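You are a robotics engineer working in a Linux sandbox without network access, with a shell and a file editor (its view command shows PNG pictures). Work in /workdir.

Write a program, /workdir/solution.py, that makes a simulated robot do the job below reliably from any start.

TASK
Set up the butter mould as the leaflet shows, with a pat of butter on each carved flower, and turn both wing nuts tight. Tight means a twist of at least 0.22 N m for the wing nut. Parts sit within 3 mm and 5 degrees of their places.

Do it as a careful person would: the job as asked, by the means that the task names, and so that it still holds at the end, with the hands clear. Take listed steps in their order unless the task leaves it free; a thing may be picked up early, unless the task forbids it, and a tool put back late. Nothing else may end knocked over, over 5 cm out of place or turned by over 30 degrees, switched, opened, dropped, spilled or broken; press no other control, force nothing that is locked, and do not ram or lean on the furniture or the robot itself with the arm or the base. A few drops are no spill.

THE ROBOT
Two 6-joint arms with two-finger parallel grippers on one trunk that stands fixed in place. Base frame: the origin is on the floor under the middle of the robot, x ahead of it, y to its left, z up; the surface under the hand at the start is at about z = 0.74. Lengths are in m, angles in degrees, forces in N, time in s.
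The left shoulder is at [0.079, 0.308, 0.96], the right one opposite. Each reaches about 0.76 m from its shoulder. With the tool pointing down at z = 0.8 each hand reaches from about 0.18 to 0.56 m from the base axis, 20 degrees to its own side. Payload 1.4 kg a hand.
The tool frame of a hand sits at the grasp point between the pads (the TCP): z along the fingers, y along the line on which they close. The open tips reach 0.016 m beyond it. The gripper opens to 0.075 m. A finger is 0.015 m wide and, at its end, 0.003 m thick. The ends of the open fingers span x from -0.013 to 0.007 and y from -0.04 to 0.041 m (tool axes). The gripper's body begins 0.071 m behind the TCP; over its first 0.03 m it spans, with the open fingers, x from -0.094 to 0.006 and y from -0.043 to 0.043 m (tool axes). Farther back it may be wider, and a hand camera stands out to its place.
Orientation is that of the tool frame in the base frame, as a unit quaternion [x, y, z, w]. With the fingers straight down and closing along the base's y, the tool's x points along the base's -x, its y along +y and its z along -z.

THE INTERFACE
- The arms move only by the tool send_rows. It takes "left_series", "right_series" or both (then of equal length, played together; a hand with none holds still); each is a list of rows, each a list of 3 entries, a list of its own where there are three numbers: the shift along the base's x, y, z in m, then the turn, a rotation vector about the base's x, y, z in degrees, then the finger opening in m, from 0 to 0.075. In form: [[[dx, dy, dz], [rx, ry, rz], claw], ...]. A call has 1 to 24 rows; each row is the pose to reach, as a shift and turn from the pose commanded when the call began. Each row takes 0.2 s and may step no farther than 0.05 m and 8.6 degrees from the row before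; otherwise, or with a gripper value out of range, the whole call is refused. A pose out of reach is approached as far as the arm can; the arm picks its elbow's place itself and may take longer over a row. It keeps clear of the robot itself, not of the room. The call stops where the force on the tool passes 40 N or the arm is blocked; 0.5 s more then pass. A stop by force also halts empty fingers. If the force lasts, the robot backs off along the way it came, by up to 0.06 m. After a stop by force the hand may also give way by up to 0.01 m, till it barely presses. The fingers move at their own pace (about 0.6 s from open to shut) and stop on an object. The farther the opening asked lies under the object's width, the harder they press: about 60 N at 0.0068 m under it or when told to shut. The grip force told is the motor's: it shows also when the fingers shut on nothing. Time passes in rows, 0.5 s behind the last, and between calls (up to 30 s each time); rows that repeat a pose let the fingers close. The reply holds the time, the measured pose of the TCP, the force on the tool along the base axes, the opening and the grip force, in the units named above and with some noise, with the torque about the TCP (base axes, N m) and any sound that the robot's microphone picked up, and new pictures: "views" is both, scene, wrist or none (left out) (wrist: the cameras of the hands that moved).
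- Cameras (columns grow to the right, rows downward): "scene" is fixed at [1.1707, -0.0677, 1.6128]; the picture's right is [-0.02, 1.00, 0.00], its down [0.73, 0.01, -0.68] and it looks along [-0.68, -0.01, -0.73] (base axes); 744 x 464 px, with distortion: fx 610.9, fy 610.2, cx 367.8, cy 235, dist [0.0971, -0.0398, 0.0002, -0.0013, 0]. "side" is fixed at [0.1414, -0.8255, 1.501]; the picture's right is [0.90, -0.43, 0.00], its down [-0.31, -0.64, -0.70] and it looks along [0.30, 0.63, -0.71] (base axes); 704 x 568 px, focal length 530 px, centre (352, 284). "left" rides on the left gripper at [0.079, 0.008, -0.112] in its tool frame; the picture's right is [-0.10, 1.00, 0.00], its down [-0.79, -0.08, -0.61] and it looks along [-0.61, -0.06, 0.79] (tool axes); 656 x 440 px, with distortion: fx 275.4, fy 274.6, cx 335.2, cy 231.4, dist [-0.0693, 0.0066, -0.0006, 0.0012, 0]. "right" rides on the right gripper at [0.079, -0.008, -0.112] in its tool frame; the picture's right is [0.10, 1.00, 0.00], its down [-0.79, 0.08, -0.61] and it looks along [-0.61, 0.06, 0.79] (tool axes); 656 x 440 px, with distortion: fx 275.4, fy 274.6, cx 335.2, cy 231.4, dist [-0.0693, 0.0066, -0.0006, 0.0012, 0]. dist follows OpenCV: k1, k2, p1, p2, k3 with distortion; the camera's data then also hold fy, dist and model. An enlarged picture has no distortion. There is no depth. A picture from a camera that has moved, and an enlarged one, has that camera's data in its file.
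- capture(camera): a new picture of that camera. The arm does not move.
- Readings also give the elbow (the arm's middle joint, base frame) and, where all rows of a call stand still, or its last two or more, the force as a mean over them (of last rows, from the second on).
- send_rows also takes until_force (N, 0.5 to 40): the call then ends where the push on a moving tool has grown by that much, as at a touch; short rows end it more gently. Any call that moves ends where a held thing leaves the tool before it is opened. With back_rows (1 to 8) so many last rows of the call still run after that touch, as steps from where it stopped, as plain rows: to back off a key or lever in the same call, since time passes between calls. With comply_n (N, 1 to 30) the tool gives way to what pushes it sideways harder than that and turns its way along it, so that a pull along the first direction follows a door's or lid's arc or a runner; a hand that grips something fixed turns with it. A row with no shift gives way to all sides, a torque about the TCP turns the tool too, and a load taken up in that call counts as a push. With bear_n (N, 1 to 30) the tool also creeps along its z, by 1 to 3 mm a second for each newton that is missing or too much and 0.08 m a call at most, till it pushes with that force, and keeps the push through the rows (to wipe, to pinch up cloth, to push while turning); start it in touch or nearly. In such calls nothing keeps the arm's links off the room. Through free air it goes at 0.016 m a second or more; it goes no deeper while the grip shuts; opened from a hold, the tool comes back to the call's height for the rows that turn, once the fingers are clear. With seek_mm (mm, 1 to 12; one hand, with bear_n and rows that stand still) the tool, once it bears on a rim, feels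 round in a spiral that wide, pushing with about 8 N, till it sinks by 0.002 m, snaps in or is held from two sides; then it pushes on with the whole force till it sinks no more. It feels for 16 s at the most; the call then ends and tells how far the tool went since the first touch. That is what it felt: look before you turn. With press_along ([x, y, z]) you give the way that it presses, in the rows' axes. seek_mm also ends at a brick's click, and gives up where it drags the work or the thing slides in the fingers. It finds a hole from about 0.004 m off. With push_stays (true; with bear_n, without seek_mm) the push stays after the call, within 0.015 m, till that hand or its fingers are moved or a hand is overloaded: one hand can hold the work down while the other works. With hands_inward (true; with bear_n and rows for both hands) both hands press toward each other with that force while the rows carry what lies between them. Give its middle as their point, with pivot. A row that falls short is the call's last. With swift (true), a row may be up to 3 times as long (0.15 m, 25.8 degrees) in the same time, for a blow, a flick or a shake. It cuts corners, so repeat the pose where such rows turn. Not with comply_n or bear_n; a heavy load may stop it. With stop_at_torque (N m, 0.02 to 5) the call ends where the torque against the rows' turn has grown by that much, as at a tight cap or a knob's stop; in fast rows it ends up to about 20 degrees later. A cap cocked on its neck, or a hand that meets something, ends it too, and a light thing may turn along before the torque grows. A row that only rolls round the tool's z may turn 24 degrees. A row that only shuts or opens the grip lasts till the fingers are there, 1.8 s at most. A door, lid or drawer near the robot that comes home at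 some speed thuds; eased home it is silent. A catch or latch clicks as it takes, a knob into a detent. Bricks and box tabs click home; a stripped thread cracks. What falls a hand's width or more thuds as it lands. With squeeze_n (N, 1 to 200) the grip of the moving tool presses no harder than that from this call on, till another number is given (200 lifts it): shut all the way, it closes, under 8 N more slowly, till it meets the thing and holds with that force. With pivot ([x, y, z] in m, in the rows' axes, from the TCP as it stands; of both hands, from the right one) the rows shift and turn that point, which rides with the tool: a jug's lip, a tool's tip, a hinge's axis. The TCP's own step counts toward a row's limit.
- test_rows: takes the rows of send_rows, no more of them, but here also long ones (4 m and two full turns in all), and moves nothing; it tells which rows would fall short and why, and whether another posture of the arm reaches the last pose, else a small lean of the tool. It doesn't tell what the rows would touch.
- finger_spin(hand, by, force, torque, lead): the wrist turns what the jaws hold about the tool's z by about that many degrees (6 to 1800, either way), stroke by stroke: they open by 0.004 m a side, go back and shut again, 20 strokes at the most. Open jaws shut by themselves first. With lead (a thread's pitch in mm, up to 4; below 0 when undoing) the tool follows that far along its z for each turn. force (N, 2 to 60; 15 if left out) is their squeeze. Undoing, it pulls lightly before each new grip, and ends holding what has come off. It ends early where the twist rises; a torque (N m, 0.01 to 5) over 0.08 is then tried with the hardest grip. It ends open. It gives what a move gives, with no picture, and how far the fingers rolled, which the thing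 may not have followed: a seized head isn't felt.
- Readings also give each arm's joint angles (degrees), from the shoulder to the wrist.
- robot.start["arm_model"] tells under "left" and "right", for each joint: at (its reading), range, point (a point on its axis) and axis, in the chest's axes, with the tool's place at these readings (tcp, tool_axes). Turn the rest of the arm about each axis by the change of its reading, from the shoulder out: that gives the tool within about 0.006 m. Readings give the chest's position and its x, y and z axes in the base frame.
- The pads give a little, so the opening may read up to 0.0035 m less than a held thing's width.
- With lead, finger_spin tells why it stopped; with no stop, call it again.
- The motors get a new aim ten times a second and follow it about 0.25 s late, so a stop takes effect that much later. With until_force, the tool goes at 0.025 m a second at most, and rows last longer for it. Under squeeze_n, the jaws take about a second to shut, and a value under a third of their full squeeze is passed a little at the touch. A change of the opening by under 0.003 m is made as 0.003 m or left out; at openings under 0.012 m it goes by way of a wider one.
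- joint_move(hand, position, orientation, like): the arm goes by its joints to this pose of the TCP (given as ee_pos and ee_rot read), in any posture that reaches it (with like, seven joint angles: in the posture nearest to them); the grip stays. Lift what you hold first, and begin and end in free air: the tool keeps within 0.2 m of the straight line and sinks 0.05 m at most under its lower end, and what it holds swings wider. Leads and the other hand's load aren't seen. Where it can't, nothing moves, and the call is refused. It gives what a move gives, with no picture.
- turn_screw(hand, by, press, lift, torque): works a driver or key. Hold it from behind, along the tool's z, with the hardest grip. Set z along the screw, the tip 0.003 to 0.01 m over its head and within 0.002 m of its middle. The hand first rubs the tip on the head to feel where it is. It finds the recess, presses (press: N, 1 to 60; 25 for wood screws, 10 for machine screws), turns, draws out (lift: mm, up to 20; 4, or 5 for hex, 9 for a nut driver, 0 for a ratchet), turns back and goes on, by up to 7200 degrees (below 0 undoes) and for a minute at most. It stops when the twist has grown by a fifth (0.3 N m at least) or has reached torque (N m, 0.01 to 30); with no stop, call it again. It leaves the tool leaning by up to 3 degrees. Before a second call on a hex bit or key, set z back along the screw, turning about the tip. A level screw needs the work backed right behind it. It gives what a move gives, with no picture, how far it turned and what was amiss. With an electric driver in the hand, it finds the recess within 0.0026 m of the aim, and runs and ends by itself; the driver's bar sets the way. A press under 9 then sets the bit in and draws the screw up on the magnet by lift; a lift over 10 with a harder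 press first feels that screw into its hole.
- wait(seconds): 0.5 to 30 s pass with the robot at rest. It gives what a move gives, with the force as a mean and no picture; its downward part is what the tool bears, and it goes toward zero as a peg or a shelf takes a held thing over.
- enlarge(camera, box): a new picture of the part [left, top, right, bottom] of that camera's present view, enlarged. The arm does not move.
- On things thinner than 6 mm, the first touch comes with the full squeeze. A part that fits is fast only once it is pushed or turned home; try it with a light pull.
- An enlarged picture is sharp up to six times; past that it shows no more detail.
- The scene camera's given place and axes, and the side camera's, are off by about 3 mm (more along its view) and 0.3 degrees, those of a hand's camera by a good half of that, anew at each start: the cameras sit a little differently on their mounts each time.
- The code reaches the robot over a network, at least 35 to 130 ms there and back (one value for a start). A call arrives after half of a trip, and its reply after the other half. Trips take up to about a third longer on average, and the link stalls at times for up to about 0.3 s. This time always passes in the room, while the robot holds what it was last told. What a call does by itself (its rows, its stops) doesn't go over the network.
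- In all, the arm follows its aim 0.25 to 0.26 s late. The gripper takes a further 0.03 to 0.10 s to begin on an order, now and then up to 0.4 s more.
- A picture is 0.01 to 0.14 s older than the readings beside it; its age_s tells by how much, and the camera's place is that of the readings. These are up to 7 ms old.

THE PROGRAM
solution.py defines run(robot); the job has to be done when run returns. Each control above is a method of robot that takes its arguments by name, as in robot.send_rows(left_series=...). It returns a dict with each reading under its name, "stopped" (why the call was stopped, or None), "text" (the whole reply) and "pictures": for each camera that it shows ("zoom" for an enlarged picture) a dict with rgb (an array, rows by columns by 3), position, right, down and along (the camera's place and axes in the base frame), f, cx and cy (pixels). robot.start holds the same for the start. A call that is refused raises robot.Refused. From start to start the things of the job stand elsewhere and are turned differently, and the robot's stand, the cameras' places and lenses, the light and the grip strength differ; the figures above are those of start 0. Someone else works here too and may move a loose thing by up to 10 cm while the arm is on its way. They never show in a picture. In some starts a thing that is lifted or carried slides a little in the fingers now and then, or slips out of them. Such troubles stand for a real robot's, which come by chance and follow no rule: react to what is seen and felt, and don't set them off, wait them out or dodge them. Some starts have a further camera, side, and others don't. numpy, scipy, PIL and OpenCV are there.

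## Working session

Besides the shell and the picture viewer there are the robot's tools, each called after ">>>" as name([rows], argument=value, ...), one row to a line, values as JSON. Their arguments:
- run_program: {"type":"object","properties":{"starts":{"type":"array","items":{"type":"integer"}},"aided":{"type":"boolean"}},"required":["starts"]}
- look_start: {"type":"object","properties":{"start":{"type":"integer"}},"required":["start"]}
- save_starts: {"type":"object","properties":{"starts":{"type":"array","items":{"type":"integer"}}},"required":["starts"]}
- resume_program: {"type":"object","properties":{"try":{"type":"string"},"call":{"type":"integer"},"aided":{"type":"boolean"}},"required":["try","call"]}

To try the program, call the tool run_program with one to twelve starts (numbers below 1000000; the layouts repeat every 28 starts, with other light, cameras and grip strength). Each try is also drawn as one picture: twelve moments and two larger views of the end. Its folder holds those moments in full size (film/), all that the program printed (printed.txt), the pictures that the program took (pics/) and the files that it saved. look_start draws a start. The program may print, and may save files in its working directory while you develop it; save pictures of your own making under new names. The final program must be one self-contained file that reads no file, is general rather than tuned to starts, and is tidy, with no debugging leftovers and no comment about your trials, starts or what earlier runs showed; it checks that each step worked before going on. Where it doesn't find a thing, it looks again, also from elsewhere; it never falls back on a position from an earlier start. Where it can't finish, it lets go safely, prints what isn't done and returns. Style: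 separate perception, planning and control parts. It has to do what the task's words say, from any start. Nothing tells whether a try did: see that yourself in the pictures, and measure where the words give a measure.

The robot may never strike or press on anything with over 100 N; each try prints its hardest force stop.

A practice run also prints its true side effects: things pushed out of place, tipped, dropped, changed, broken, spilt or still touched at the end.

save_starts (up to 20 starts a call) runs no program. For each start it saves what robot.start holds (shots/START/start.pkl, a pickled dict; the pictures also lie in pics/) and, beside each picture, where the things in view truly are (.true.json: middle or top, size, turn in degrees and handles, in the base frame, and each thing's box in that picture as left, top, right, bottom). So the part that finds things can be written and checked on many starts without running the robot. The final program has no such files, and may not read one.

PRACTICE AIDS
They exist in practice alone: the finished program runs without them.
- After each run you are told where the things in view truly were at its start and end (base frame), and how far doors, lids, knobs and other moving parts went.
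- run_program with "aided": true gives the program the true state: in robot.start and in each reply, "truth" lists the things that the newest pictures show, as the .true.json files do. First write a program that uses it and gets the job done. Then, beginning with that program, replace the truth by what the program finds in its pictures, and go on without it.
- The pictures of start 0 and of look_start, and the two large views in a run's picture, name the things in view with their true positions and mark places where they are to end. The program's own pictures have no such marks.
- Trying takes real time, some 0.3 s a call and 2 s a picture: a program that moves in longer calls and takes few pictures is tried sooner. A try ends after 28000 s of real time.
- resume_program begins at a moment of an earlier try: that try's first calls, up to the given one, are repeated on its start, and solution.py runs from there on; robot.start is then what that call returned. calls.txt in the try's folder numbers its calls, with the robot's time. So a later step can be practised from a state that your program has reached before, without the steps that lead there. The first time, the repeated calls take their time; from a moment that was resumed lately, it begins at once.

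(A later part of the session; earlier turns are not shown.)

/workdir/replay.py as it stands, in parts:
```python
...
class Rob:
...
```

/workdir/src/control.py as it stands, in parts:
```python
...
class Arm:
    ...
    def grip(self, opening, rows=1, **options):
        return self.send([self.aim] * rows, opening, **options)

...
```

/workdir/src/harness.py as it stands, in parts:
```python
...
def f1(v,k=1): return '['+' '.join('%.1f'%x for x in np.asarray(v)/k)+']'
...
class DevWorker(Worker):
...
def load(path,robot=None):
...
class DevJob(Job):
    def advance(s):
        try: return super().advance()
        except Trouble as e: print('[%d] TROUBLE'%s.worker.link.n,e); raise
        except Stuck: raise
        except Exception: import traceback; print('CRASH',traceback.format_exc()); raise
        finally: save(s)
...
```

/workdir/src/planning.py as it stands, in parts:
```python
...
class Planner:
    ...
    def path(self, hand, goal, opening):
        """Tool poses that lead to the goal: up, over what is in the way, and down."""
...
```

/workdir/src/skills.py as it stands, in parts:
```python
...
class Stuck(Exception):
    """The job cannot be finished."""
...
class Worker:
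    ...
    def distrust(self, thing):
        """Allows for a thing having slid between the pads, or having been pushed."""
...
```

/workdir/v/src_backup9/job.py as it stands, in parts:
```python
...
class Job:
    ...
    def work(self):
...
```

View /workdir/v/m.png

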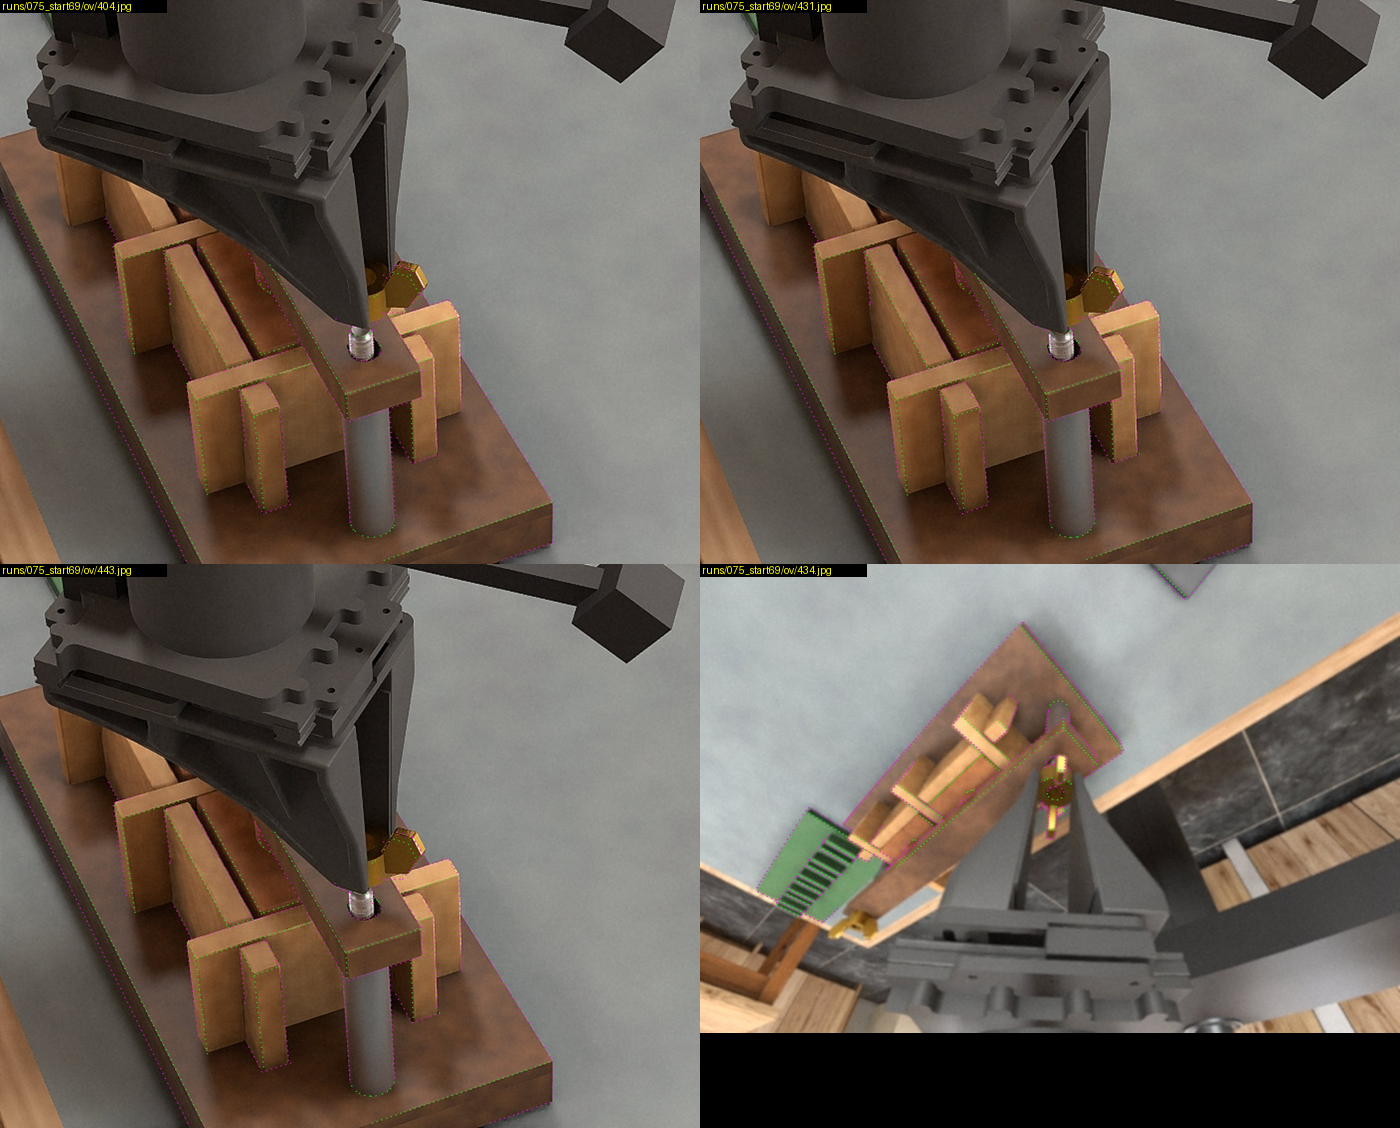

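```bash
cd /workdir; cat > t_nut3.py <<'E'
import sys,pickle,numpy as np
np.set_printoptions(precision=1,suppress=True,linewidth=200)
run=sys.argv[1]
for n in range(int(sys.argv[2]),int(sys.argv[3])+1):
    k,kw,r=pickle.load(open('runs/%s/rec/%03d.pkl'%(run,n),'rb'))
    if k!='send_rows': print(n,k); continue
    h='right' if 'right_series' in kw else 'left'
    rows=kw[h+'_series']
    t=[(np.array(t['centre'])*1e3,t['tilt'],t['yaw']) for t in r.get('truth') or [] if t['name']=='wing nut']
    print(n,h[0],len(rows),np.array(rows[-1][0])*1e3,np.array(rows[-1][1]),'pos',np.array(r[h+'_ee_pos'])*1e3,'F',np.array(r[h+'_force']),r[h+'_ft_torque'],r['stopped'],t)
E
python t_nut3.py 075_start69 403 449;  python t_nut3.py 075_start69 312 321
```

```text
403 r 3 [  6.7   2.6 -11.9] [ 0.8 -0.2  0.8] pos [ 467.3 -110.7  888.3] F [-0.1 -0.3 -0.9] [0.0, 0.04, -0.03] None [(array([458., 131., 862.]), 0, 53.0), (array([ 466., -106.,  883.]), 1, 135.0)]
404 enlarge
405 r 2 [ 0.2 -0.8 -5.1] [-0.2  0.1 -0.4] pos [ 467.6 -111.   883.9] F [0.7 0.7 0.1] [-0.03, -0.03, 0.0] None [(array([458., 131., 862.]), 0, 53.0), (array([ 466., -106.,  878.]), 1, 135.0)]
406 r 7 [ 0.7  0.5 -8.1] [0.2 0.1 0.4] pos [ 469.4 -110.6  876.6] F [0.7 0.8 2. ] [-0.01, 0.0, 0.01] None [(array([458., 131., 862.]), 0, 53.0), (array([ 468., -106.,  871.]), 1, 135.0)]
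407 r 24 [-6.3  3.4  4. ] [ -0.3   7.4 176.5] pos [ 461.9 -107.1  874.9] F [2.6 1.4 0. ] [0.01, 0.02, 0.05] None [(array([458., 131., 862.]), 0, 53.0), (array([ 458., -104.,  871.]), 1, -48.0)]
408 r 2 [ 0.2  0.4 -0.3] [ 0.  -0.2 -7.6] pos [ 462.2 -106.7  874.4] F [1.5 0.5 0.1] [-0.03, 0.05, 0.02] None [(array([458., 131., 862.]), 0, 53.0), (array([ 459., -103.,  871.]), 1, -55.0)]
409 r 5 [ 0.5  0.5 12.9] [ 0.2 -0.4  0.4] pos [ 462.2 -107.   885.4] F [ 0.1 -0.3 -0.2] [0.03, -0.03, -0.01] None [(array([458., 131., 862.]), 0, 53.0), (array([ 459., -104.,  882.]), 1, -55.0)]
410 r 24 [ 0.3 -9.7 15. ] [   2.3   -6.9 -177.8] pos [ 464.  -117.8  903.4] F [-2.9 -1.3 -0.6] [0.0, -0.01, -0.04] None [(array([458., 131., 862.]), 0, 53.0), (array([ 463., -114.,  898.]), 1, 126.0)]
411 r 3 [ 1.8  5.5 -3. ] [-0.3  0.7  7.8] pos [ 465.7 -111.5  900.7] F [-0.5  0.3  0.2] [-0.04, 0.03, 0.0] None [(array([458., 131., 862.]), 0, 53.0), (array([ 464., -107.,  895.]), 3, 133.0)]
412 r 3 [  2.1   1.4 -16.2] [0.2 0.4 0.5] pos [ 467.5 -110.3  886.2] F [-0.8  0.5 -0.8] [-0.01, -0.02, -0.01] None [(array([458., 131., 862.]), 0, 53.0), (array([ 466., -106.,  881.]), 3, 134.0)]
413 enlarge
414 r 2 [ 0.4 -1.6 -4.8] [ 0.1  0.3 -0.4] pos [ 467.7 -110.8  882.3] F [-0.1 -0.3  0.5] [0.03, -0.01, -0.01] None [(array([458., 131., 862.]), 0, 53.0), (array([ 466., -106.,  877.]), 3, 134.0)]
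415 r 6 [ 0.1 -0.3 -9. ] [0.  0.2 0.1] pos [ 467.9 -111.4  876.8] F [-1.7 -0.3  1. ] [-0.01, -0.02, -0.06] None [(array([458., 131., 862.]), 0, 53.0), (array([ 466., -106.,  871.]), 3, 134.0)]
416 r 24 [-4.6  3.9  4.1] [  0.1   7.9 176.8] pos [ 464.1 -106.8  875.1] F [3.3 1.1 0.6] [0.01, -0.03, 0.02] None [(array([458., 131., 862.]), 0, 53.0), (array([ 461., -104.,  871.]), 1, -49.0)]
417 r 2 [ 0.3  0.3 -0.3] [ 0.  -0.3 -7.6] pos [ 464.3 -106.7  874.6] F [ 0.4 -0.2  0.1] [0.01, -0.02, 0.06] None [(array([458., 131., 862.]), 0, 53.0), (array([ 461., -103.,  871.]), 1, -57.0)]
418 r 5 [ 1.6  0.3 13.2] [ 0.3 -0.3  0.2] pos [ 464.1 -107.   883.4] F [ 1.  -0.1 -0.3] [0.04, -0.01, -0.01] None [(array([458., 131., 862.]), 0, 53.0), (array([ 461., -104.,  880.]), 1, -57.0)]
419 r 24 [-1.4 -9.6 15. ] [   1.5   -7.4 -177.9] pos [ 464.5 -117.4  901.4] F [ 2.1  1.  -0.3] [-0.01, -0.03, -0.06] None [(array([458., 131., 862.]), 0, 53.0), (array([ 463., -114.,  896.]), 3, 124.0)]
420 r 3 [ 1.7  5.4 -3. ] [-0.3  0.7  7.8] pos [ 466.1 -112.7  899.7] F [-4.2 -2.4 -1.2] [-0.01, -0.03, -0.06] None [(array([458., 131., 862.]), 0, 53.0), (array([ 464., -108.,  895.]), 2, 132.0)]
421 r 3 [  1.3   1.  -15.8] [0.1 0.4 0.6] pos [ 468.  -110.9  887.8] F [ 0.2 -0.7 -0.1] [-0.05, 0.04, -0.01] None [(array([458., 131., 862.]), 0, 53.0), (array([ 467., -107.,  882.]), 2, 133.0)]
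422 enlarge
423 r 2 [-0.6  0.9 -5.9] [0.1 0.2 0.3] pos [ 466.7 -110.   881. ] F [ 0.6 -0.2 -0.2] [-0.04, 0.0, -0.01] None [(array([458., 131., 862.]), 0, 53.0), (array([ 465., -106.,  876.]), 2, 133.0)]
424 r 6 [ 0.4 -0.1 -8.8] [ 0.1  0.2 -0.2] pos [ 467.  -110.3  876.6] F [1.4 0.9 2.7] [-0.01, 0.04, -0.01] None [(array([458., 131., 862.]), 0, 53.0), (array([ 465., -106.,  871.]), 2, 133.0)]
425 r 24 [-4.2  1.7  4.4] [  0.6   7.9 177.1] pos [ 463.8 -106.   874.8] F [-1.6 -1.1  0.3] [-0.03, 0.0, 0.05] None [(array([458., 131., 862.]), 0, 53.0), (array([ 461., -103.,  871.]), 1, -49.0)]
426 r 2 [ 0.1  0.3 -0.3] [-0.  -0.3 -7.5] pos [ 463.6 -105.6  874.6] F [3.1 0.5 0.4] [-0.04, 0.01, 0.04] None [(array([458., 131., 862.]), 0, 53.0), (array([ 461., -103.,  871.]), 1, -56.0)]
427 r 5 [ 0.6  2.3 13.5] [ 0.4 -0.9  0.9] pos [ 462.5 -105.5  883.8] F [-0.1 -0.8 -1.8] [0.0, -0.02, -0.02] None [(array([458., 131., 862.]), 0, 53.0), (array([ 460., -103.,  880.]), 1, -56.0)]
428 r 24 [  0.  -10.2  14.7] [   2.    -7.1 -178.5] pos [ 463.4 -117.8  901. ] F [-3.7 -1.8 -1.6] [-0.03, -0.04, -0.04] None [(array([458., 131., 862.]), 0, 53.0), (array([ 462., -113.,  896.]), 2, 125.0)]
429 r 3 [ 1.7  5.4 -3.1] [-0.2  0.7  7.7] pos [ 465.  -110.4  898.8] F [-1.7 -0.9  0.5] [-0.02, 0.02, 0.02] None [(array([458., 131., 862.]), 0, 53.0), (array([ 464., -107.,  894.]), 2, 133.0)]
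430 r 3 [  0.8   1.3 -16.4] [0.1 0.4 0. ] pos [ 466.9 -109.8  885.6] F [-3.8 -1.3  0. ] [-0.03, -0.01, 0.04] None [(array([458., 131., 862.]), 0, 53.0), (array([ 465., -105.,  881.]), 2, 133.0)]
431 enlarge
432 r 2 [ 1.5 -2.3 -4.1] [-0.2  0.2 -0.4] pos [ 466.7 -109.8  881.2] F [-1.5 -1.3  0.8] [-0.03, 0.01, 0.04] None [(array([458., 131., 862.]), 0, 53.0), (array([ 465., -105.,  876.]), 2, 133.0)]
433 r 2 [-0.4  0.2  1.3] [0.1 0.1 0. ] pos [ 466.7 -110.   881.6] F [-1.1 -0.2  0.3] [0.04, 0.0, 0.0] None [(array([458., 131., 862.]), 0, 53.0), (array([ 465., -105.,  876.]), 2, 133.0)]
434 r 2 [0.6 0.2 0.1] [ 0.2 -0.1  0. ] pos [ 466.7 -110.   881.5] F [-1.9 -0.4 -0.6] [0.04, 0.02, 0.01] None [(array([458., 131., 862.]), 0, 53.0), (array([ 465., -105.,  876.]), 2, 133.0)]
435 r 6 [ -0.2  -0.  -10. ] [0.  0.1 0. ] pos [ 467.8 -110.2  876.4] F [0.8 0.3 4.6] [0.02, 0.02, -0.01] None [(array([458., 131., 862.]), 0, 53.0), (array([ 466., -105.,  871.]), 2, 133.0)]
436 r 24 [-4.1  4.   4. ] [  0.9   7.9 170. ] pos [ 464.4 -104.7  874.9] F [4.7 2.4 2.1] [0.0, 0.05, 0.04] None [(array([458., 131., 862.]), 0, 53.0), (array([ 461., -101.,  871.]), 0, -57.0)]
437 r 1 [0. 0. 0.] [0. 0. 0.] pos [ 464.1 -104.6  874.5] F [1.7 1.3 0.5] [0.01, 0.0, 0.0] None [(array([458., 131., 862.]), 0, 53.0), (array([ 461., -101.,  871.]), 0, -57.0)]
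438 r 5 [ 0.9  2.5 13. ] [ 0.3 -0.6  0.3] pos [ 463.1 -104.1  883.9] F [-1.  -0.2 -1.1] [-0.01, 0.01, 0.0] None [(array([458., 131., 862.]), 0, 53.0), (array([ 460., -102.,  880.]), 0, -57.0)]
439 r 7 [-2.1  0.  34.9] [-0.2  0.7  0.2] pos [ 462.1 -104.5  922.6] F [-1.1  0.   0.1] [0.07, -0.03, -0.02] None [(array([458., 131., 862.]), 0, 53.0), (array([ 460., -102.,  919.]), 0, -57.0)]
440 r 24 [  4.2  -5.2 -19.4] [   0.4   -7.4 -170.8] pos [ 466.3 -109.9  901.5] F [ 4.9  2.9 -0.1] [-0.05, 0.04, 0.0] None [(array([458., 131., 862.]), 0, 53.0), (array([ 465., -106.,  896.]), 2, 132.0)]
441 r 2 [-0.3 -0.5 -2.6] [-0.2  0.4 -0. ] pos [ 466.1 -110.8  900.5] F [ 0.4 -0.3  0.4] [-0.02, 0.02, -0.02] None [(array([458., 131., 862.]), 0, 53.0), (array([ 465., -106.,  895.]), 2, 132.0)]
442 r 3 [  0.9   0.2 -16.3] [-0.   0.4  0. ] pos [ 467.1 -110.   885.2] F [ 0.6  0.1 -0.7] [-0.01, 0.02, -0.01] None [(array([458., 131., 862.]), 0, 53.0), (array([ 465., -105.,  880.]), 2, 132.0)]
443 enlarge
444 r 2 [ 0.7 -0.9 -1.6] [ 0.2 -0.3 -0.2] pos [ 468.  -110.6  884. ] F [-3.5 -1.2 -0.9] [-0.01, 0.06, 0.01] None [(array([458., 131., 862.]), 0, 53.0), (array([ 466., -105.,  879.]), 2, 133.0)]
445 r 7 [ 1.   0.3 -9.7] [ 0.1 -0.1  0. ] pos [ 468.6 -109.9  876.3] F [1.5 1.8 2.4] [0.03, 0.03, 0.04] None [(array([458., 131., 862.]), 0, 53.0), (array([ 466., -105.,  871.]), 2, 132.0)]
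446 r 24 [-4.2  5.   3.7] [ -0.8   7.2 170.4] pos [ 466.  -106.7  873.2] F [3.5 1.4 0.4] [-0.07, -0.05, 0.04] None [(array([458., 131., 862.]), 0, 53.0), (array([ 464., -105.,  869.]), 0, -61.0)]
447 r 1 [0. 0. 0.] [0. 0. 0.] pos [ 465.9 -106.7  872.9] F [ 1.3  1.1 -0.1] [-0.1, -0.02, 0.05] None [(array([458., 131., 862.]), 0, 53.0), (array([ 464., -105.,  869.]), 0, -61.0)]
448 r 5 [ 3.  -0.2 12.4] [-0.4 -1.   0.4] pos [ 465.6 -107.   873.5] F [-1.6 -0.4 -5.6] [0.06, -0.07, 0.06] None [(array([458., 131., 862.]), 0, 53.0), (array([ 464., -105.,  869.]), 0, -61.0)]
449 r 2 [ 0.5  0.2 -9.7] [ 0.  -0.1  0. ] pos [ 465.9 -106.2  873. ] F [ 0.9  1.1 -1.7] [0.0, 0.02, -0.01] None [(array([458., 131., 862.]), 0, 53.0), (array([ 464., -105.,  869.]), 0, -61.0)]
312 l 2 [ 0.1 -0.9  0.9] [-0.6  0.3 -0. ] pos [455.3 125.5 888.3] F [ 2.1 -0.2 -0.6] [0.05, 0.02, -0.01] None [(array([457., 130., 881.]), 0, 86.0), (array([ 421., -537.,  751.]), 0, 25.0)]
313 enlarge
314 l 2 [-0.4 -0.1 -6.4] [0.4 0.  0.2] pos [455.  126.1 881.4] F [ 0.6  0.2 -0.6] [0.0, 0.0, 0.01] None [(array([456., 131., 874.]), 0, 86.0), (array([ 421., -537.,  751.]), 0, 25.0)]
315 l 2 [0.7 0.1 3.9] [-0.1 -0.2 -0.1] pos [455.2 126.4 883.4] F [ 0.9  0.  -0.4] [0.0, -0.03, -0.01] None [(array([456., 130., 876.]), 0, 86.0), (array([ 421., -537.,  751.]), 0, 25.0)]
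316 l 2 [-0.2  0.3 -2.4] [ 0.   0.4 -0. ] pos [455.2 126.5 883.1] F [-0.1  1.2 -0.5] [0.01, -0.01, -0.01] None [(array([456., 131., 876.]), 0, 86.0), (array([ 421., -537.,  751.]), 0, 25.0)]
317 l 6 [-0.2  0.3 -9.7] [-0.   0.1  0. ] pos [456.6 126.6 878.5] F [-3.3  0.9  2.8] [0.05, 0.0, 0.0] None [(array([458., 130., 871.]), 0, 86.0), (array([ 421., -537.,  751.]), 0, 25.0)]
318 l 24 [ 4.4 -4.   5.3] [ -7.2   4.  176.1] pos [457.5 121.6 877. ] F [ 4.4 -2.4  1.7] [0.06, 0.22, 0.06] None [(array([455., 130., 869.]), 0, -99.0), (array([ 421., -537.,  751.]), 0, 25.0)]
319 l 2 [-0.2 -0.3  0.1] [ 0.3 -0.2 -7.6] pos [457.2 121.2 876.7] F [ 1.2 -0.6  2. ] [-0.04, 0.01, 0.03] None [(array([455., 130., 869.]), 0, -106.0), (array([ 421., -537.,  751.]), 0, 25.0)]
320 l 5 [-0.8 -0.1 12.3] [-0.7  0.6  0.9] pos [456.2 122.  877.3] F [-2.3  2.3 -6.9] [0.0, -0.14, 0.04] None [(array([455., 130., 869.]), 0, -106.0), (array([ 421., -537.,  751.]), 0, 25.0)]
321 l 2 [-0.2 -0.4 -9.4] [ 0.1  0.  -0.1] pos [457.  121.5 876.9] F [ 0.9 -1.6  0.6] [-0.05, -0.07, 0.03] None [(array([455., 130., 869.]), 0, -106.0), (array([ 421., -537.,  751.]), 0, 25.0)]
```

```bash
cd /workdir; python - <<'E'
import cv2,numpy as np
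ims=[]
for n in (404,413,431,443):
    im=cv2.imread('runs/075_start69/ov/%d.jpg'%n); h,w=im.shape[:2]
    c=im[int(h*.42):int(h*.70),int(w*.42):int(w*.66)]; ims.append(cv2.resize(c,(480,int(480*c.shape[0]/c.shape[1])),interpolation=cv2.INTER_CUBIC))
for n in (403,405,434,444):
    im=cv2.imread('runs/075_start69/ov/%d.jpg'%n); h,w=im.shape[:2]
    c=im[int(h*.28):int(h*.62),int(w*.40):int(w*.64)]; ims.append(cv2.resize(c,(480,ims[0].shape[0]),interpolation=cv2.INTER_CUBIC))
cv2.imwrite('v/m.png',np.vstack([np.hstack(ims[:4]),np.hstack(ims[4:])]))
import pickle
for n in (403,409,418,427,438,448,453,461):
    k,kw,r=pickle.load(open('runs/075_start69/rec/%03d.pkl'%n,'rb'))
    print(n,[(t['name'],t['centre'],t['yaw']) for t in r['truth'] if t['name'] in('base','press bar','wing nut')])
E
```

```text
403 [('press bar', [0.461, 0.012, 0.844], 92.0), ('wing nut', [0.458, 0.131, 0.862], 53.0), ('wing nut', [0.466, -0.106, 0.883], 135.0)]
409 [('press bar', [0.461, 0.012, 0.844], 92.0), ('wing nut', [0.458, 0.131, 0.862], 53.0), ('wing nut', [0.459, -0.104, 0.882], -55.0)]
418 [('press bar', [0.461, 0.012, 0.844], 92.0), ('wing nut', [0.458, 0.131, 0.862], 53.0), ('wing nut', [0.461, -0.104, 0.88], -57.0)]
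427 [('press bar', [0.461, 0.012, 0.844], 92.0), ('wing nut', [0.458, 0.131, 0.862], 53.0), ('wing nut', [0.46, -0.103, 0.88], -56.0)]
438 [('press bar', [0.461, 0.012, 0.844], 92.0), ('wing nut', [0.458, 0.131, 0.862], 53.0), ('wing nut', [0.46, -0.102, 0.88], -57.0)]
448 [('press bar', [0.461, 0.012, 0.844], 92.0), ('wing nut', [0.458, 0.131, 0.862], 53.0), ('wing nut', [0.464, -0.105, 0.869], -61.0)]
453 [('press bar', [0.462, 0.012, 0.844], 92.0), ('wing nut', [0.458, 0.131, 0.862], 53.0), ('wing nut', [0.464, -0.105, 0.869], 120.0)]
461 [('press bar', [0.462, 0.012, 0.844], 92.0), ('wing nut', [0.458, 0.131, 0.862], 53.0), ('wing nut', [0.464, -0.105, 0.867], 126.0)]
```

View /workdir/v/m.png

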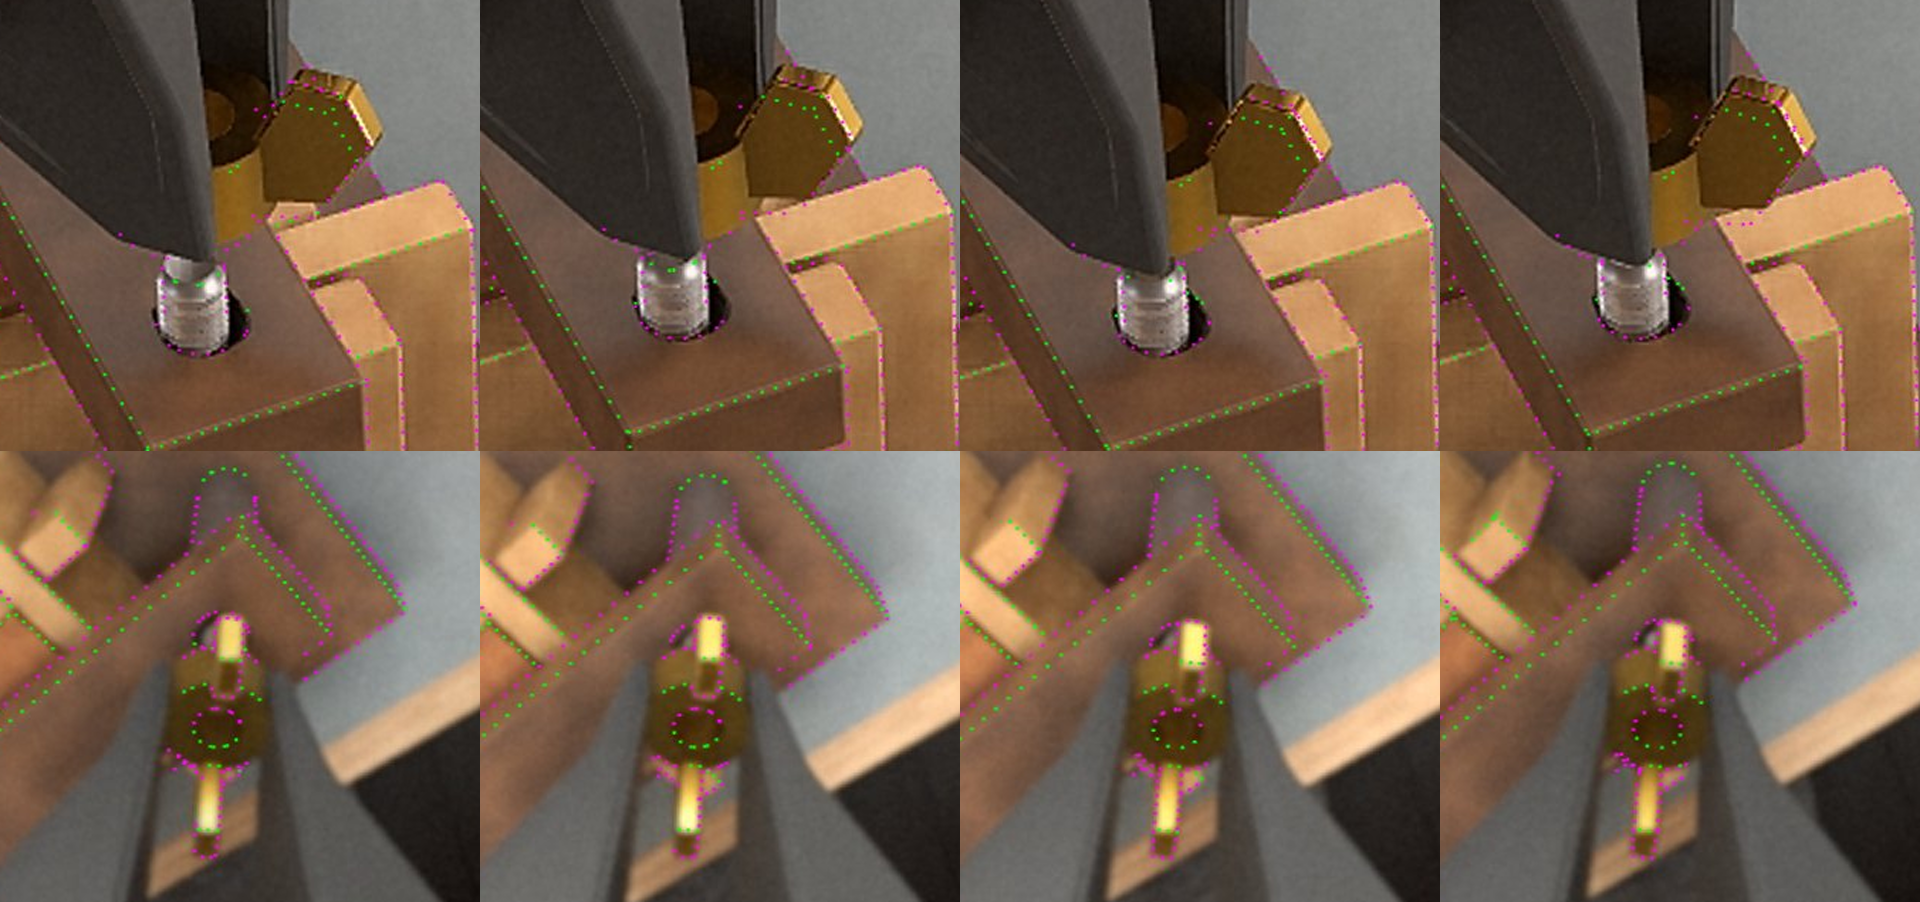

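```bash
cd /workdir; cat replay.py; cat src/world.py
```

```text
import sys; sys.path.insert(0,'/workdir/src')
import harness
from harness import *
harness.REC=False
class End(Exception): pass
class Rob:
    class Refused(Exception): pass
    start=None
    def __init__(s,d,n,last): s.d,s.n,s.last=d,n,last
    def __getattr__(s,k):
        def call(**kw):
            s.n+=1
            if s.n>s.last: raise End('end')
            kk,kw0,r=pickle.load(open(f'{s.d}/rec/{s.n:03d}.pkl','rb'))
            if kk!=k: raise End(f'{s.n}: wanted {k}, was {kk}')
            return r
        return call
def patch(job):
    for t in job.world.things:
        for k,v in dict(handled=False,guesses=[]).items(): t.__dict__.setdefault(k,v)
def replay(d,n,last):
    d=os.path.abspath(d); job=load(f'{d}/ck/{n:03d}.pkl',Rob(d,n,last)); patch(job)
    os.makedirs('/tmp/rp',exist_ok=True); os.chdir('/tmp/rp')
    try: job.work()
    except End as e: print('END',e)
    os.chdir('/workdir'); return job
if __name__=='__main__': replay(sys.argv[1],int(sys.argv[2]),int(sys.argv[3]))
from scipy.linalg import block_diag
from vision import *
from kin import *

TABLE = 0.74


def nudged(m, twist):
    """The pose m shifted and turned in its own axes."""
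    return m @ pose(exp_rot(twist[3:]), twist[:3])


def carried(rot, lever):
    """Takes a shift and turn given in the axes rot to base axes, about a point that lies `lever` further on."""
    return np.block([[rot, np.cross(rot.T, lever).T], [np.zeros((3, 3)), rot]])


def locate_by_fingers(view, opening):
    """The pose of a hand's camera in the tool frame, from the outline of the fingers, and its covariance."""
    fingers = hand_bodies(np.eye(4), opening)[1:]
    mover = Mover(view, view.pose[:3, 3])
    prior = spread(1.6, 0.15)
    search([view], fingers, mover, prior, tries=600)
    left = fit([view], fingers, [mover], prior, blurs=(2.0, 1.2, 0.8), spacing=2.0)
    axes = np.kron(np.eye(2), view.pose[:3, :3])
    return view.pose, axes.T @ left @ axes + spread(0.2, 0.02)


class FixedCamera:
    """The scene or side camera, with the correction to its given pose."""

    def __init__(self, name, picture):
        self.name, self.view = name, View(picture)
        self.pose = self.view.pose
        self.prior = spread((3, 3, 6), 0.35)

    def box_round(self, points, least=130):
        """The part of the picture to enlarge for these points, or None if they are out of view."""
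        self.view.pose = self.pose
        pixels, size = self.view.project(points)[0], np.array([self.view.width, self.view.height])
        if not self.view.inside(pixels).any():
            return None
        half = size / size[0] * min(max(((np.ptp(pixels, axis=0) + 16) / size * size[0]).max(), least), size[0]) / 2
        middle = np.clip((pixels.min(0) + pixels.max(0)) / 2, half, size - half)
        return [int(v) for v in (*(middle - half), *(middle + half))]

    def correct(self, step):
        self.pose = nudged(self.pose, step)


class Hand:
    """Where a hand truly is: its readings, and what the pictures have shown to be wrong with them."""

    OFFSET, JOINTS, TOOL, SLACK, MOUNT = slice(0, 6), slice(0, 22), slice(22, 28), slice(28, 34), slice(34, 40)
    USUAL = np.array([0, 35, 70, 60, 0, 0]) * DEG
    LEAST_BEND = 18 * DEG
    PLAY = np.array([0.2, 0.12, 0.15, 0.25, 0.35, 0.35]) * DEG

    def __init__(self, name, start):
        self.name = name
        model = start["arm_model"][name]
        self.kin = Kinematics(model, np.array(start["chest position"]))
        self.error, self.load, self.load_width = np.zeros(40), None, 0.0
        self.links = [make_box("link", 38, 42, length / MM + 70, 0).done()
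                      for length in (0.1, self.kin.upper, self.kin.fore, self.kin.neck)]
        self.take_reading(start)
        view = View(start["pictures"][name])
        view.pose = inv(self.kin.frames(self.kin.from_reading(model["at"]))[2]) @ view.pose
        self.given_mount, mount_cov = locate_by_fingers(view, self.width)
        sigmas = np.array([1, 2.5, 2.5, 3, 3, 3] + [0.1, 0.15, 0.5, 1] + [1.2] * 6 + [0.7] * 6) * DEG
        self.prior = block_diag(np.diag(sigmas ** 2), spread(1.5, 0.3), self.slack_cov(), mount_cov)

    def take_reading(self, reply):
        self.reading = pose(Rotation.from_quat(reply[self.name + "_ee_rot"]).as_matrix(), reply[self.name + "_ee_pos"])
        self.joints = self.kin.from_reading(reply[self.name + "_joint angles"])
        self.width, self.squeeze = reply[self.name + "_width"], reply[self.name + "_grasp_force"]
        self.force = np.array(reply[self.name + "_force"])
        self.torque = np.array(reply[self.name + "_ft_torque"])

    def has_lost_load(self):
        if self.load is not None and self.load.kind == "butter pat":
            return self.squeeze < 0.7
        return self.load is not None and self.width < min(self.load_width - 4 * MM, self.load_width * 0.6)

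    def weight_torques(self, q):
        points, axes, tool = self.kin.frames(q)
        masses = [(1.3, (points[1] + points[2]) / 2), (1.0, (points[2] + points[3]) / 2), (0.85, points[4]),
                  (0.65, apply(tool, [-0.04, 0, -0.1]))]
        moments = [sum(m * (c - points[j]) for m, c in masses[j - 1:]) for j in range(1, 5)]
        return (np.cross(moments, -9.81 * UP) * axes[1:5]).sum(1)

    def joint_terms(self, q):
        """What a joint's error is made of: an offset, sag under weight, and a trend over its range."""
        sag = np.eye(6)[:, 1:5] * self.weight_torques(q)
        return np.hstack([np.eye(6), sag, np.diag(q - self.USUAL), np.diag((q - self.USUAL) ** 2 / 2)])

    def joint_error(self, q):
        return self.joint_terms(q) @ self.error[self.JOINTS]

    def true_tool(self, q):
        return nudged(self.kin.frames(q + self.joint_error(q))[2], self.error[self.TOOL] + self.error[self.SLACK])

    def joints_for(self, tool):
        """The joint readings at which the tool truly has this pose, within their ranges and short of a straight elbow."""
        true = self.kin.solve(tool @ inv(nudged(np.eye(4), self.error[self.TOOL] + self.error[self.SLACK])))[0]
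        read = true - self.joint_error(true - self.joint_error(true - self.error[self.OFFSET]))
        read += np.array([0, -0.49, 1, -0.51, 0, 0]) * max(0.0, self.LEAST_BEND - read[2])
        return np.clip(read, self.kin.low + 1.5 * DEG, self.kin.high - 1.5 * DEG)

    @property
    def tool(self):
        return self.true_tool(self.joints) @ inv(self.kin.frames(self.joints)[2]) @ self.reading

    @property
    def mount(self):
        return nudged(self.given_mount, self.error[self.MOUNT])

    @property
    def pose(self):
        """The pose of the hand's camera."""
        return self.tool @ self.mount

    def slack_cov(self):
        rows = np.kron(np.eye(2), self.reading[:3, :3].T) @ self.kin.jacobian(self.joints) * self.PLAY
        return rows @ rows.T + spread(0.6, 0.1)

    def tool_rows(self, point):
        """How the tool shifts at this point and turns, for each term of the error."""
        tool, rows = self.tool, np.zeros((6, len(self.error)))
        lever = point - tool[:3, 3]
        jacobian = carried(np.eye(3), lever) @ self.kin.jacobian(self.joints + self.joint_error(self.joints))
        rows[:, self.JOINTS] = jacobian @ self.joint_terms(self.joints)
        rows[:, self.TOOL] = rows[:, self.SLACK] = carried(tool[:3, :3], lever)
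        return rows

    def correct(self, step):
        self.error = self.error + step

    def bodies(self):
        return hand_bodies(self.tool, self.width)

    def limbs(self):
        """Rough bodies of the arm and the camera, which may stand in another camera's view."""
        points, axes, _ = self.kin.frames(self.joints + self.joint_error(self.joints))
        ends, found = [points[1] - UP * 0.1, *points[1:5]], [Body(BRACKET, self.tool)]
        for a, b, shape in zip(ends, ends[1:], self.links):
            along = unit(b - a)
            found.append(Body(shape, pose(np.column_stack([np.cross(axes[1], along), axes[1], along]), a - along * 0.035)))
        return found


class Thing(Body):
    """A part on the table, in the mould (`base` is set) or in a hand (`holder` is set, `grip` is its pose there)."""

    def __init__(self, shape, where):
        super().__init__(shape, where)
        self.kind = shape.name
        self.holder = self.grip = self.base = None
        self.seen, self.tried_grasps, self.strikes, self.shoves = (0.0, 0.0), [], 0, 0
        self.lost, self.handled, self.guesses = False, False, []

    def fits(self, least=0.62):
        """Whether the last picture agreed with the pose, or showed too little of the thing to tell."""
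        return self.seen[0] > least or self.seen[1] < 10

    @property
    def centre(self):
        return apply(self.pose, UP * self.shape.size[2] / 2)

    def correct(self, step):
        if self.holder:
            self.grip = moved(self.grip, step[:3], step[3:])
        else:
            self.pose = moved(self.pose, step[:3], step[3:])


class World:
    """A Kalman filter over the cameras' and the arms' errors and the poses of the things."""

    def __init__(self, start):
        self.hands = {name: Hand(name, start) for name in ("left", "right")}
        self.cameras = {name: FixedCamera(name, p) for name, p in start["pictures"].items() if name not in self.hands}
        self.things, self.slots, self.cov = [], {}, np.zeros((0, 0))
        for item in (*self.hands.values(), *self.cameras.values()):
            self.reset(item, item.prior)

    def reset(self, item, cov):
        """Forgets what the filter knew of the item and gives it this covariance."""
        if item not in self.slots:
            self.slots[item] = np.arange(len(self.cov), len(self.cov) + len(cov))
            self.cov = block_diag(self.cov, cov)
        at = self.slots[item]
        self.cov[at], self.cov[:, at] = 0, 0
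        self.cov[np.ix_(at, at)] = cov

    def add(self, thing, cov):
        self.things.append(thing)
        self.reset(thing, cov)
        return thing

    @property
    def known(self):
        return [t for t in self.things if not (t.base or t).lost]

    def of_kind(self, kind):
        return [t for t in self.things if t.kind == kind]

    def covers(self, camera):
        """The parts of the robot that may hide things from this camera; its own hand comes first."""
        hands = sorted(self.hands.values(), key=lambda hand: hand is not camera)
        return [b for hand in hands for b in hand.bodies() + (hand.limbs() if hand is not camera else [])] + [BEAM]

    def state(self):
        return self.cov.copy(), [(item, {k: v.copy() for k, v in vars(item).items() if k in ("pose", "grip", "error")
                                         and v is not None}) for item in self.slots]

    def restore(self, state):
        self.cov = state[0].copy()
        for item, values in state[1]:
            vars(item).update({k: v.copy() for k, v in values.items()})

    def loosen(self, thing, cov):
        """The thing may have been pushed, and with it all that is built on it. A held one may have slid."""
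        rows = np.zeros((len(self.cov), 6))
        for t in self.things:
            if t is thing or t.base is thing:
                rows[self.slots[t]] = carried(np.eye(3), t.pose[:3, 3] - thing.pose[:3, 3])
        self.cov += rows @ cov @ rows.T

    def jolt(self, thing):
        """A held thing has touched something: it may have shifted between the pads, and the arm has given way."""
        self.loosen(thing, spread((0.4, 0.02, 0.4), (0.05, 3 if thing.kind == "butter pat" else 0.5, 0.05)))
        self.slacken(thing.holder, 1)
        for base in self.of_kind("base"):
            self.loosen(base, spread((0.25, 0.25, 0), (0, 0, 0.1)))

    def slacken(self, hand, times):
        slack = self.slots[hand][Hand.SLACK]
        self.cov[np.ix_(slack, slack)] += hand.slack_cov() * times

    def take_reading(self, reply):
        for hand in self.hands.values():
            before = hand.joints
            hand.take_reading(reply)
            travel = np.abs(hand.joints - before).max() / DEG
            keep, at = math.exp(-travel / 25), self.slots[hand][Hand.SLACK]
            hand.error[Hand.SLACK] *= keep
            self.cov[at] *= keep
            self.cov[:, at] *= keep
            self.cov[np.ix_(at, at)] += hand.slack_cov() * (1 - keep ** 2 + min(travel, 1) * 0.4 + 0.01)
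        self.follow_hands()

    def follow_hands(self):
        for t in self.things:
            if t.holder:
                t.pose = t.holder.tool @ t.grip

    def rows(self, item, pivot):
        """How the item (for a hand: its camera) shifts and turns about the pivot, for each term of the state."""
        rows = np.zeros((6, len(self.cov)))
        at, lever = self.slots[item], pivot - item.pose[:3, 3]
        if isinstance(item, Hand):
            rows[:, at] = item.tool_rows(pivot)
            rows[:, at[Hand.MOUNT]] = carried(item.pose[:3, :3], lever)
        elif isinstance(item, FixedCamera):
            rows[:, at] = carried(item.pose[:3, :3], lever)
        elif item.holder:
            rows[:, self.slots[item.holder]] = item.holder.tool_rows(pivot)
            rows[:, at] = carried(item.holder.tool[:3, :3], lever)
        else:
            rows[:, at] = carried(np.eye(3), lever)
        return rows

    def doubt(self, item, other):
        """Covariance of the item's pose relative to the other's, about the item's origin."""
        rows = self.rows(item, item.pose[:3, 3]) - self.rows(other, item.pose[:3, 3])
        return rows @ self.cov @ rows.T

    def take(self, thing, hand, grip, cov):
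        thing.holder, thing.grip, thing.base, thing.lost = hand, grip, None, False
        hand.load, hand.load_width = thing, hand.width
        self.reset(thing, cov)
        self.follow_hands()

    def put(self, thing, where, cov, beside=None):
        """The thing stands free at this pose, known as well as cov says, relative to `beside` if that is given."""
        if thing.holder:
            thing.holder.load = None
        thing.holder = thing.grip = None
        thing.pose, thing.shape, thing.strikes, thing.lost, thing.handled = where, SHAPES[thing.kind], 0, False, True
        self.reset(thing, cov)
        if beside:
            rows, at = self.rows(beside, where[:3, 3]), self.slots[thing]
            shared = rows @ self.cov
            self.cov[at] += shared
            self.cov[:, at] += shared.T
            self.cov[np.ix_(at, at)] += shared @ rows.T

    def relocate(self, thing, where, cov, beside):
        """The thing was found at this pose, or half a turn from it; what is built on it has gone along."""
        if thing.kind != "wing nut" and where[2, 2] > 0.7:
            where = min(where, where @ pose(rot_z(math.pi)), key=lambda m: norm(pose_gap(thing.pose, m)[1]))
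        riders = [(t, where @ inv(thing.pose) @ t.pose) for t in self.things if t.base is thing]
        self.put(thing, where, cov, beside)
        for t, there in riders:
            self.put(t, there, spread(0.5, 0.5), thing)

    def correct(self, step):
        for item, at in self.slots.items():
            item.correct(step[at])
        self.follow_hands()

    def sight(self, view, camera, thing, pixel):
        """Takes in that the thing's middle shows at this pixel, if that is credible. Returns whether it was."""
        view.pose, at = camera.pose, thing.centre
        rows = pull_rows(view, np.array([at, at]), np.eye(2), at) @ (self.rows(thing, at) - self.rows(camera, at))
        miss, scatter = pixel - view.project(at)[0], rows @ self.cov @ rows.T + np.eye(2) * 2.5 ** 2
        credible = miss @ np.linalg.solve(scatter, miss) < 14
        if credible:
            gain = np.linalg.solve(scatter, rows @ self.cov).T
            self.cov = self.cov - gain @ scatter @ gain.T
            self.correct(gain @ miss)
        return credible

    def observe(self, view, camera, things=None, rough=True):
        """Fits the things to a picture of this camera and updates the filter. Each thing's `seen` tells how it fits."""
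        view.pose = camera.pose
        scene, covers, shown = self.known, self.covers(camera), []
        for t in scene if things is None else things:
            t.seen = (0.0, 0.0)
            if len(visible_edges(view, t, scene, covers)["pixel"]) >= 10:
                shown.append(t)
        if not shown:
            return
        pivot = camera.tool[:3, 3] if isinstance(camera, Hand) else view.pose[:3, 3]
        movers = [Mover(view, pivot)] + [Mover(t, t.pose[:3, 3]) for t in shown]
        rows = np.vstack([self.rows(item, m.pivot) for item, m in zip([camera] + shown, movers)])
        prior = rows @ self.cov @ rows.T + np.kron(np.eye(len(movers)), spread(0.03, 0.01))
        if rough:
            self.find_roughly(view, camera, movers, prior, [Mover(b, pivot) for b in covers[:3 * isinstance(camera, Hand)]], covers)
        left = fit([view], shown, movers, prior, scene, covers)
        for t in shown:
            t.seen = support(view, t, scene, covers)
        good = [t for t in shown if t.seen[0] > 0.55]
        if len(good) < len(shown):
            left = fit([view], good, movers, prior, scene, covers, blurs=(1.3, 1.0))
        found = np.concatenate([m.state for m in movers])
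        fitted = view.pose
        for m in movers[1:]:
            m.set(np.zeros(6))
        gain = np.linalg.solve(prior, rows @ self.cov).T
        step = gain @ found
        self.cov = self.cov - gain @ (prior - left) @ gain.T
        self.cov = (self.cov + self.cov.T) / 2
        self.correct(step)
        if isinstance(camera, Hand):
            rest = inv(camera.tool) @ fitted @ inv(camera.mount)
            camera.error[Hand.SLACK] += np.concatenate([rest[:3, 3], log_rot(rest[:3, :3])])
            self.follow_hands()

    def find_roughly(self, view, camera, movers, prior, riders, covers):
        """Brings the camera, then each thing, within the fit's reach, where the filter is less sure than that."""
        def blur(i, cov):
            pts = apply(movers[i].thing.pose, movers[i].thing.shape.corners[::3])
            pts = pts[view.project(pts)[1] > 0.03]
            rows = np.vstack([pull_rows(view, pts, np.tile(a, (len(pts), 1)), movers[i].pivot) for a in np.eye(2)])
            return math.sqrt(np.median(((rows @ cov) * rows).sum(1))) if len(pts) else 0.0

        def settle(i):
            """Takes mover i as known: the others follow as far as they are bound to it."""
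            nonlocal prior
            at = np.arange(6 * i, 6 * i + 6)
            gain = np.linalg.solve(prior[np.ix_(at, at)] + np.eye(6) * 1e-10, prior[at]).T
            step = (gain @ (movers[i].state - expected[i])).reshape(-1, 6)
            prior = prior - gain @ prior[at]
            for j in waiting:
                expected[j] += step[j]
                movers[j].set(expected[j].copy())

        def own(i):
            return prior[6 * i:6 * i + 6, 6 * i:6 * i + 6]

        expected = np.zeros((len(movers), 6))
        waiting = sorted(range(1, len(movers)), key=lambda i: -norm(movers[i].thing.shape.size))
        given = prior - prior[:, :6] @ np.linalg.solve(prior[:6, :6], prior[:6])
        steady = [i for i in waiting if movers[i].thing.holder is not camera
                  and np.trace(given[6 * i:6 * i + 3, 6 * i:6 * i + 3]) < (6 * MM) ** 2]
        if steady:
            i = max(steady, key=lambda i: norm(movers[i].thing.shape.size) / norm(movers[i].pivot - view.pose[:3, 3]))
            cov = self.doubt(movers[i].thing, camera)
            if blur(i, cov) > 2.0:
                about = carried(np.eye(3), movers[0].pivot - movers[i].pivot)
                search([view], [movers[j].thing for j in steady], movers[0], 1.5 * about @ cov @ about.T, self.known, covers)
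                for m in riders:
                    m.set(movers[0].state)
            held = [j for j in waiting if j not in steady]
            waiting, rest = held, waiting
            settle(0)
            waiting = rest
        while waiting:
            i = waiting.pop(0)
            thing = movers[i].thing
            cov = own(i) if steady else self.doubt(thing, camera)
            if thing.holder and np.trace(cov[:3, :3]) > (6 * MM) ** 2:
                try_out(view, movers[i], cov, self.known, covers)
                settle(i)
            elif blur(i, cov) > 2.5:
                search([view], [thing], movers[i], cov, self.known, covers, tries=1000)
                settle(i)
```

```bash
cd /workdir; cat > t_nut4.py <<'E'
from replay import *
import skills
def show(job,tag):
    t=job.move.thing; h=t.holder
    print(tag,'grip',f1(t.grip[:3,3],MM),'sd',f1(np.sqrt(np.diag(job.world.cov)[job.world.slots[t]][:3]),MM),'rel. reading',f1((inv(h.reading)@t.pose)[:3,3],MM),'seen %.2f'%t.seen[0],'mount',f1(h.error[34:37],MM),'tool',f1(h.error[22:25]+h.error[28:31],MM))
old=DevWorker.note
def note(s,what,*a):
    old(s,what,*a)
    if what in('look','glance') and J[0].move and J[0].move.thing.holder: show(J[0],'      '+what)
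DevWorker.note=note
J=[None]
def rp(d,n,last,pre=None):
    d=os.path.abspath(d); job=load(f'{d}/ck/{n:03d}.pkl',Rob(d,n,last)); J[0]=job
    if pre: pre(job)
    os.makedirs('/tmp/rp',exist_ok=True); os.chdir('/tmp/rp')
    def adv(): 
        try: return Job.advance(job)
        except End: raise Stuck('end')
    job.advance=adv
    try: job.work()
    except Stuck as e: print('END',e)
    os.chdir('/workdir')
rp('runs/075_start69',394,409)
print('--- distrust')
rp('runs/075_start69',438,448,lambda j:j.worker.distrust(j.move.thing))
E
python t_nut4.py 2>&1 | cut -c1-200
```

```text
[394 946s] === move wing nut right cost 1.2 lean 0 w 18 [424.2 -538.3 739.6] -> [462.1 -103.4 858.1] True 
[397 954s] look r wing  0.95/81 | bad: ['long ']
[398 956s] grasp miss [-0.0 -0.4 0.2] [0.1 -0.0 0.1]
[399 957s] width 17.0 18.0
      look grip [-1.3 0.1 18.9] sd [0.5 0.1 0.6] rel. reading [-2.1 -5.0 17.3] seen 0.95 mount [0.1 -0.2 -0.0] tool [0.9 -2.5 -2.3]
[400 959s] inward [15.  0.  0.]
[402 965s] look r wing  0.84/67 base 0.92/170 | bad: ['press']
      look grip [-1.1 0.1 18.7] sd [0.5 0.1 0.6] rel. reading [-9.7 -2.3 18.7] seen 0.84 mount [0.1 -0.2 0.0] tool [-1.1 2.4 -0.4]
[403 966s] look r wing  0.87/61 base 0.91/164 | bad: ['press', 'press', 'press']
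      look grip [-1.0 0.2 18.6] sd [0.4 0.1 0.5] rel. reading [-9.8 -2.5 18.4] seen 0.87 mount [0.1 -0.1 0.0] tool [-1.4 2.5 -0.5]
[403 966s] align [0.3 -0.2 11.4] [-0.3 0.7 0.2]
[404 966s] glance side wing  0.70/60 base 0.94/448 | bad: []
      glance grip [-1.3 0.2 18.8] sd [0.3 0.1 0.3] rel. reading [-10.3 -2.5 18.5] seen 0.70 mount [0.1 -0.1 -0.0] tool [-1.5 2.5 -0.6]
[405 968s] look r wing  0.90/60 base 0.93/165 | bad: ['press']
      look grip [-1.1 0.2 18.7] sd [0.3 0.1 0.3] rel. reading [-10.6 -1.9 18.7] seen 0.90 mount [0.1 -0.1 0.0] tool [-1.9 2.9 -0.3]
[405 968s] align [0.2 0.2 6.7] [-0.3 0.4 -0.2]
[409 978s] pull 10.96 [ 0.1 -0.3 -0.2]
END end
--- distrust
END end
```

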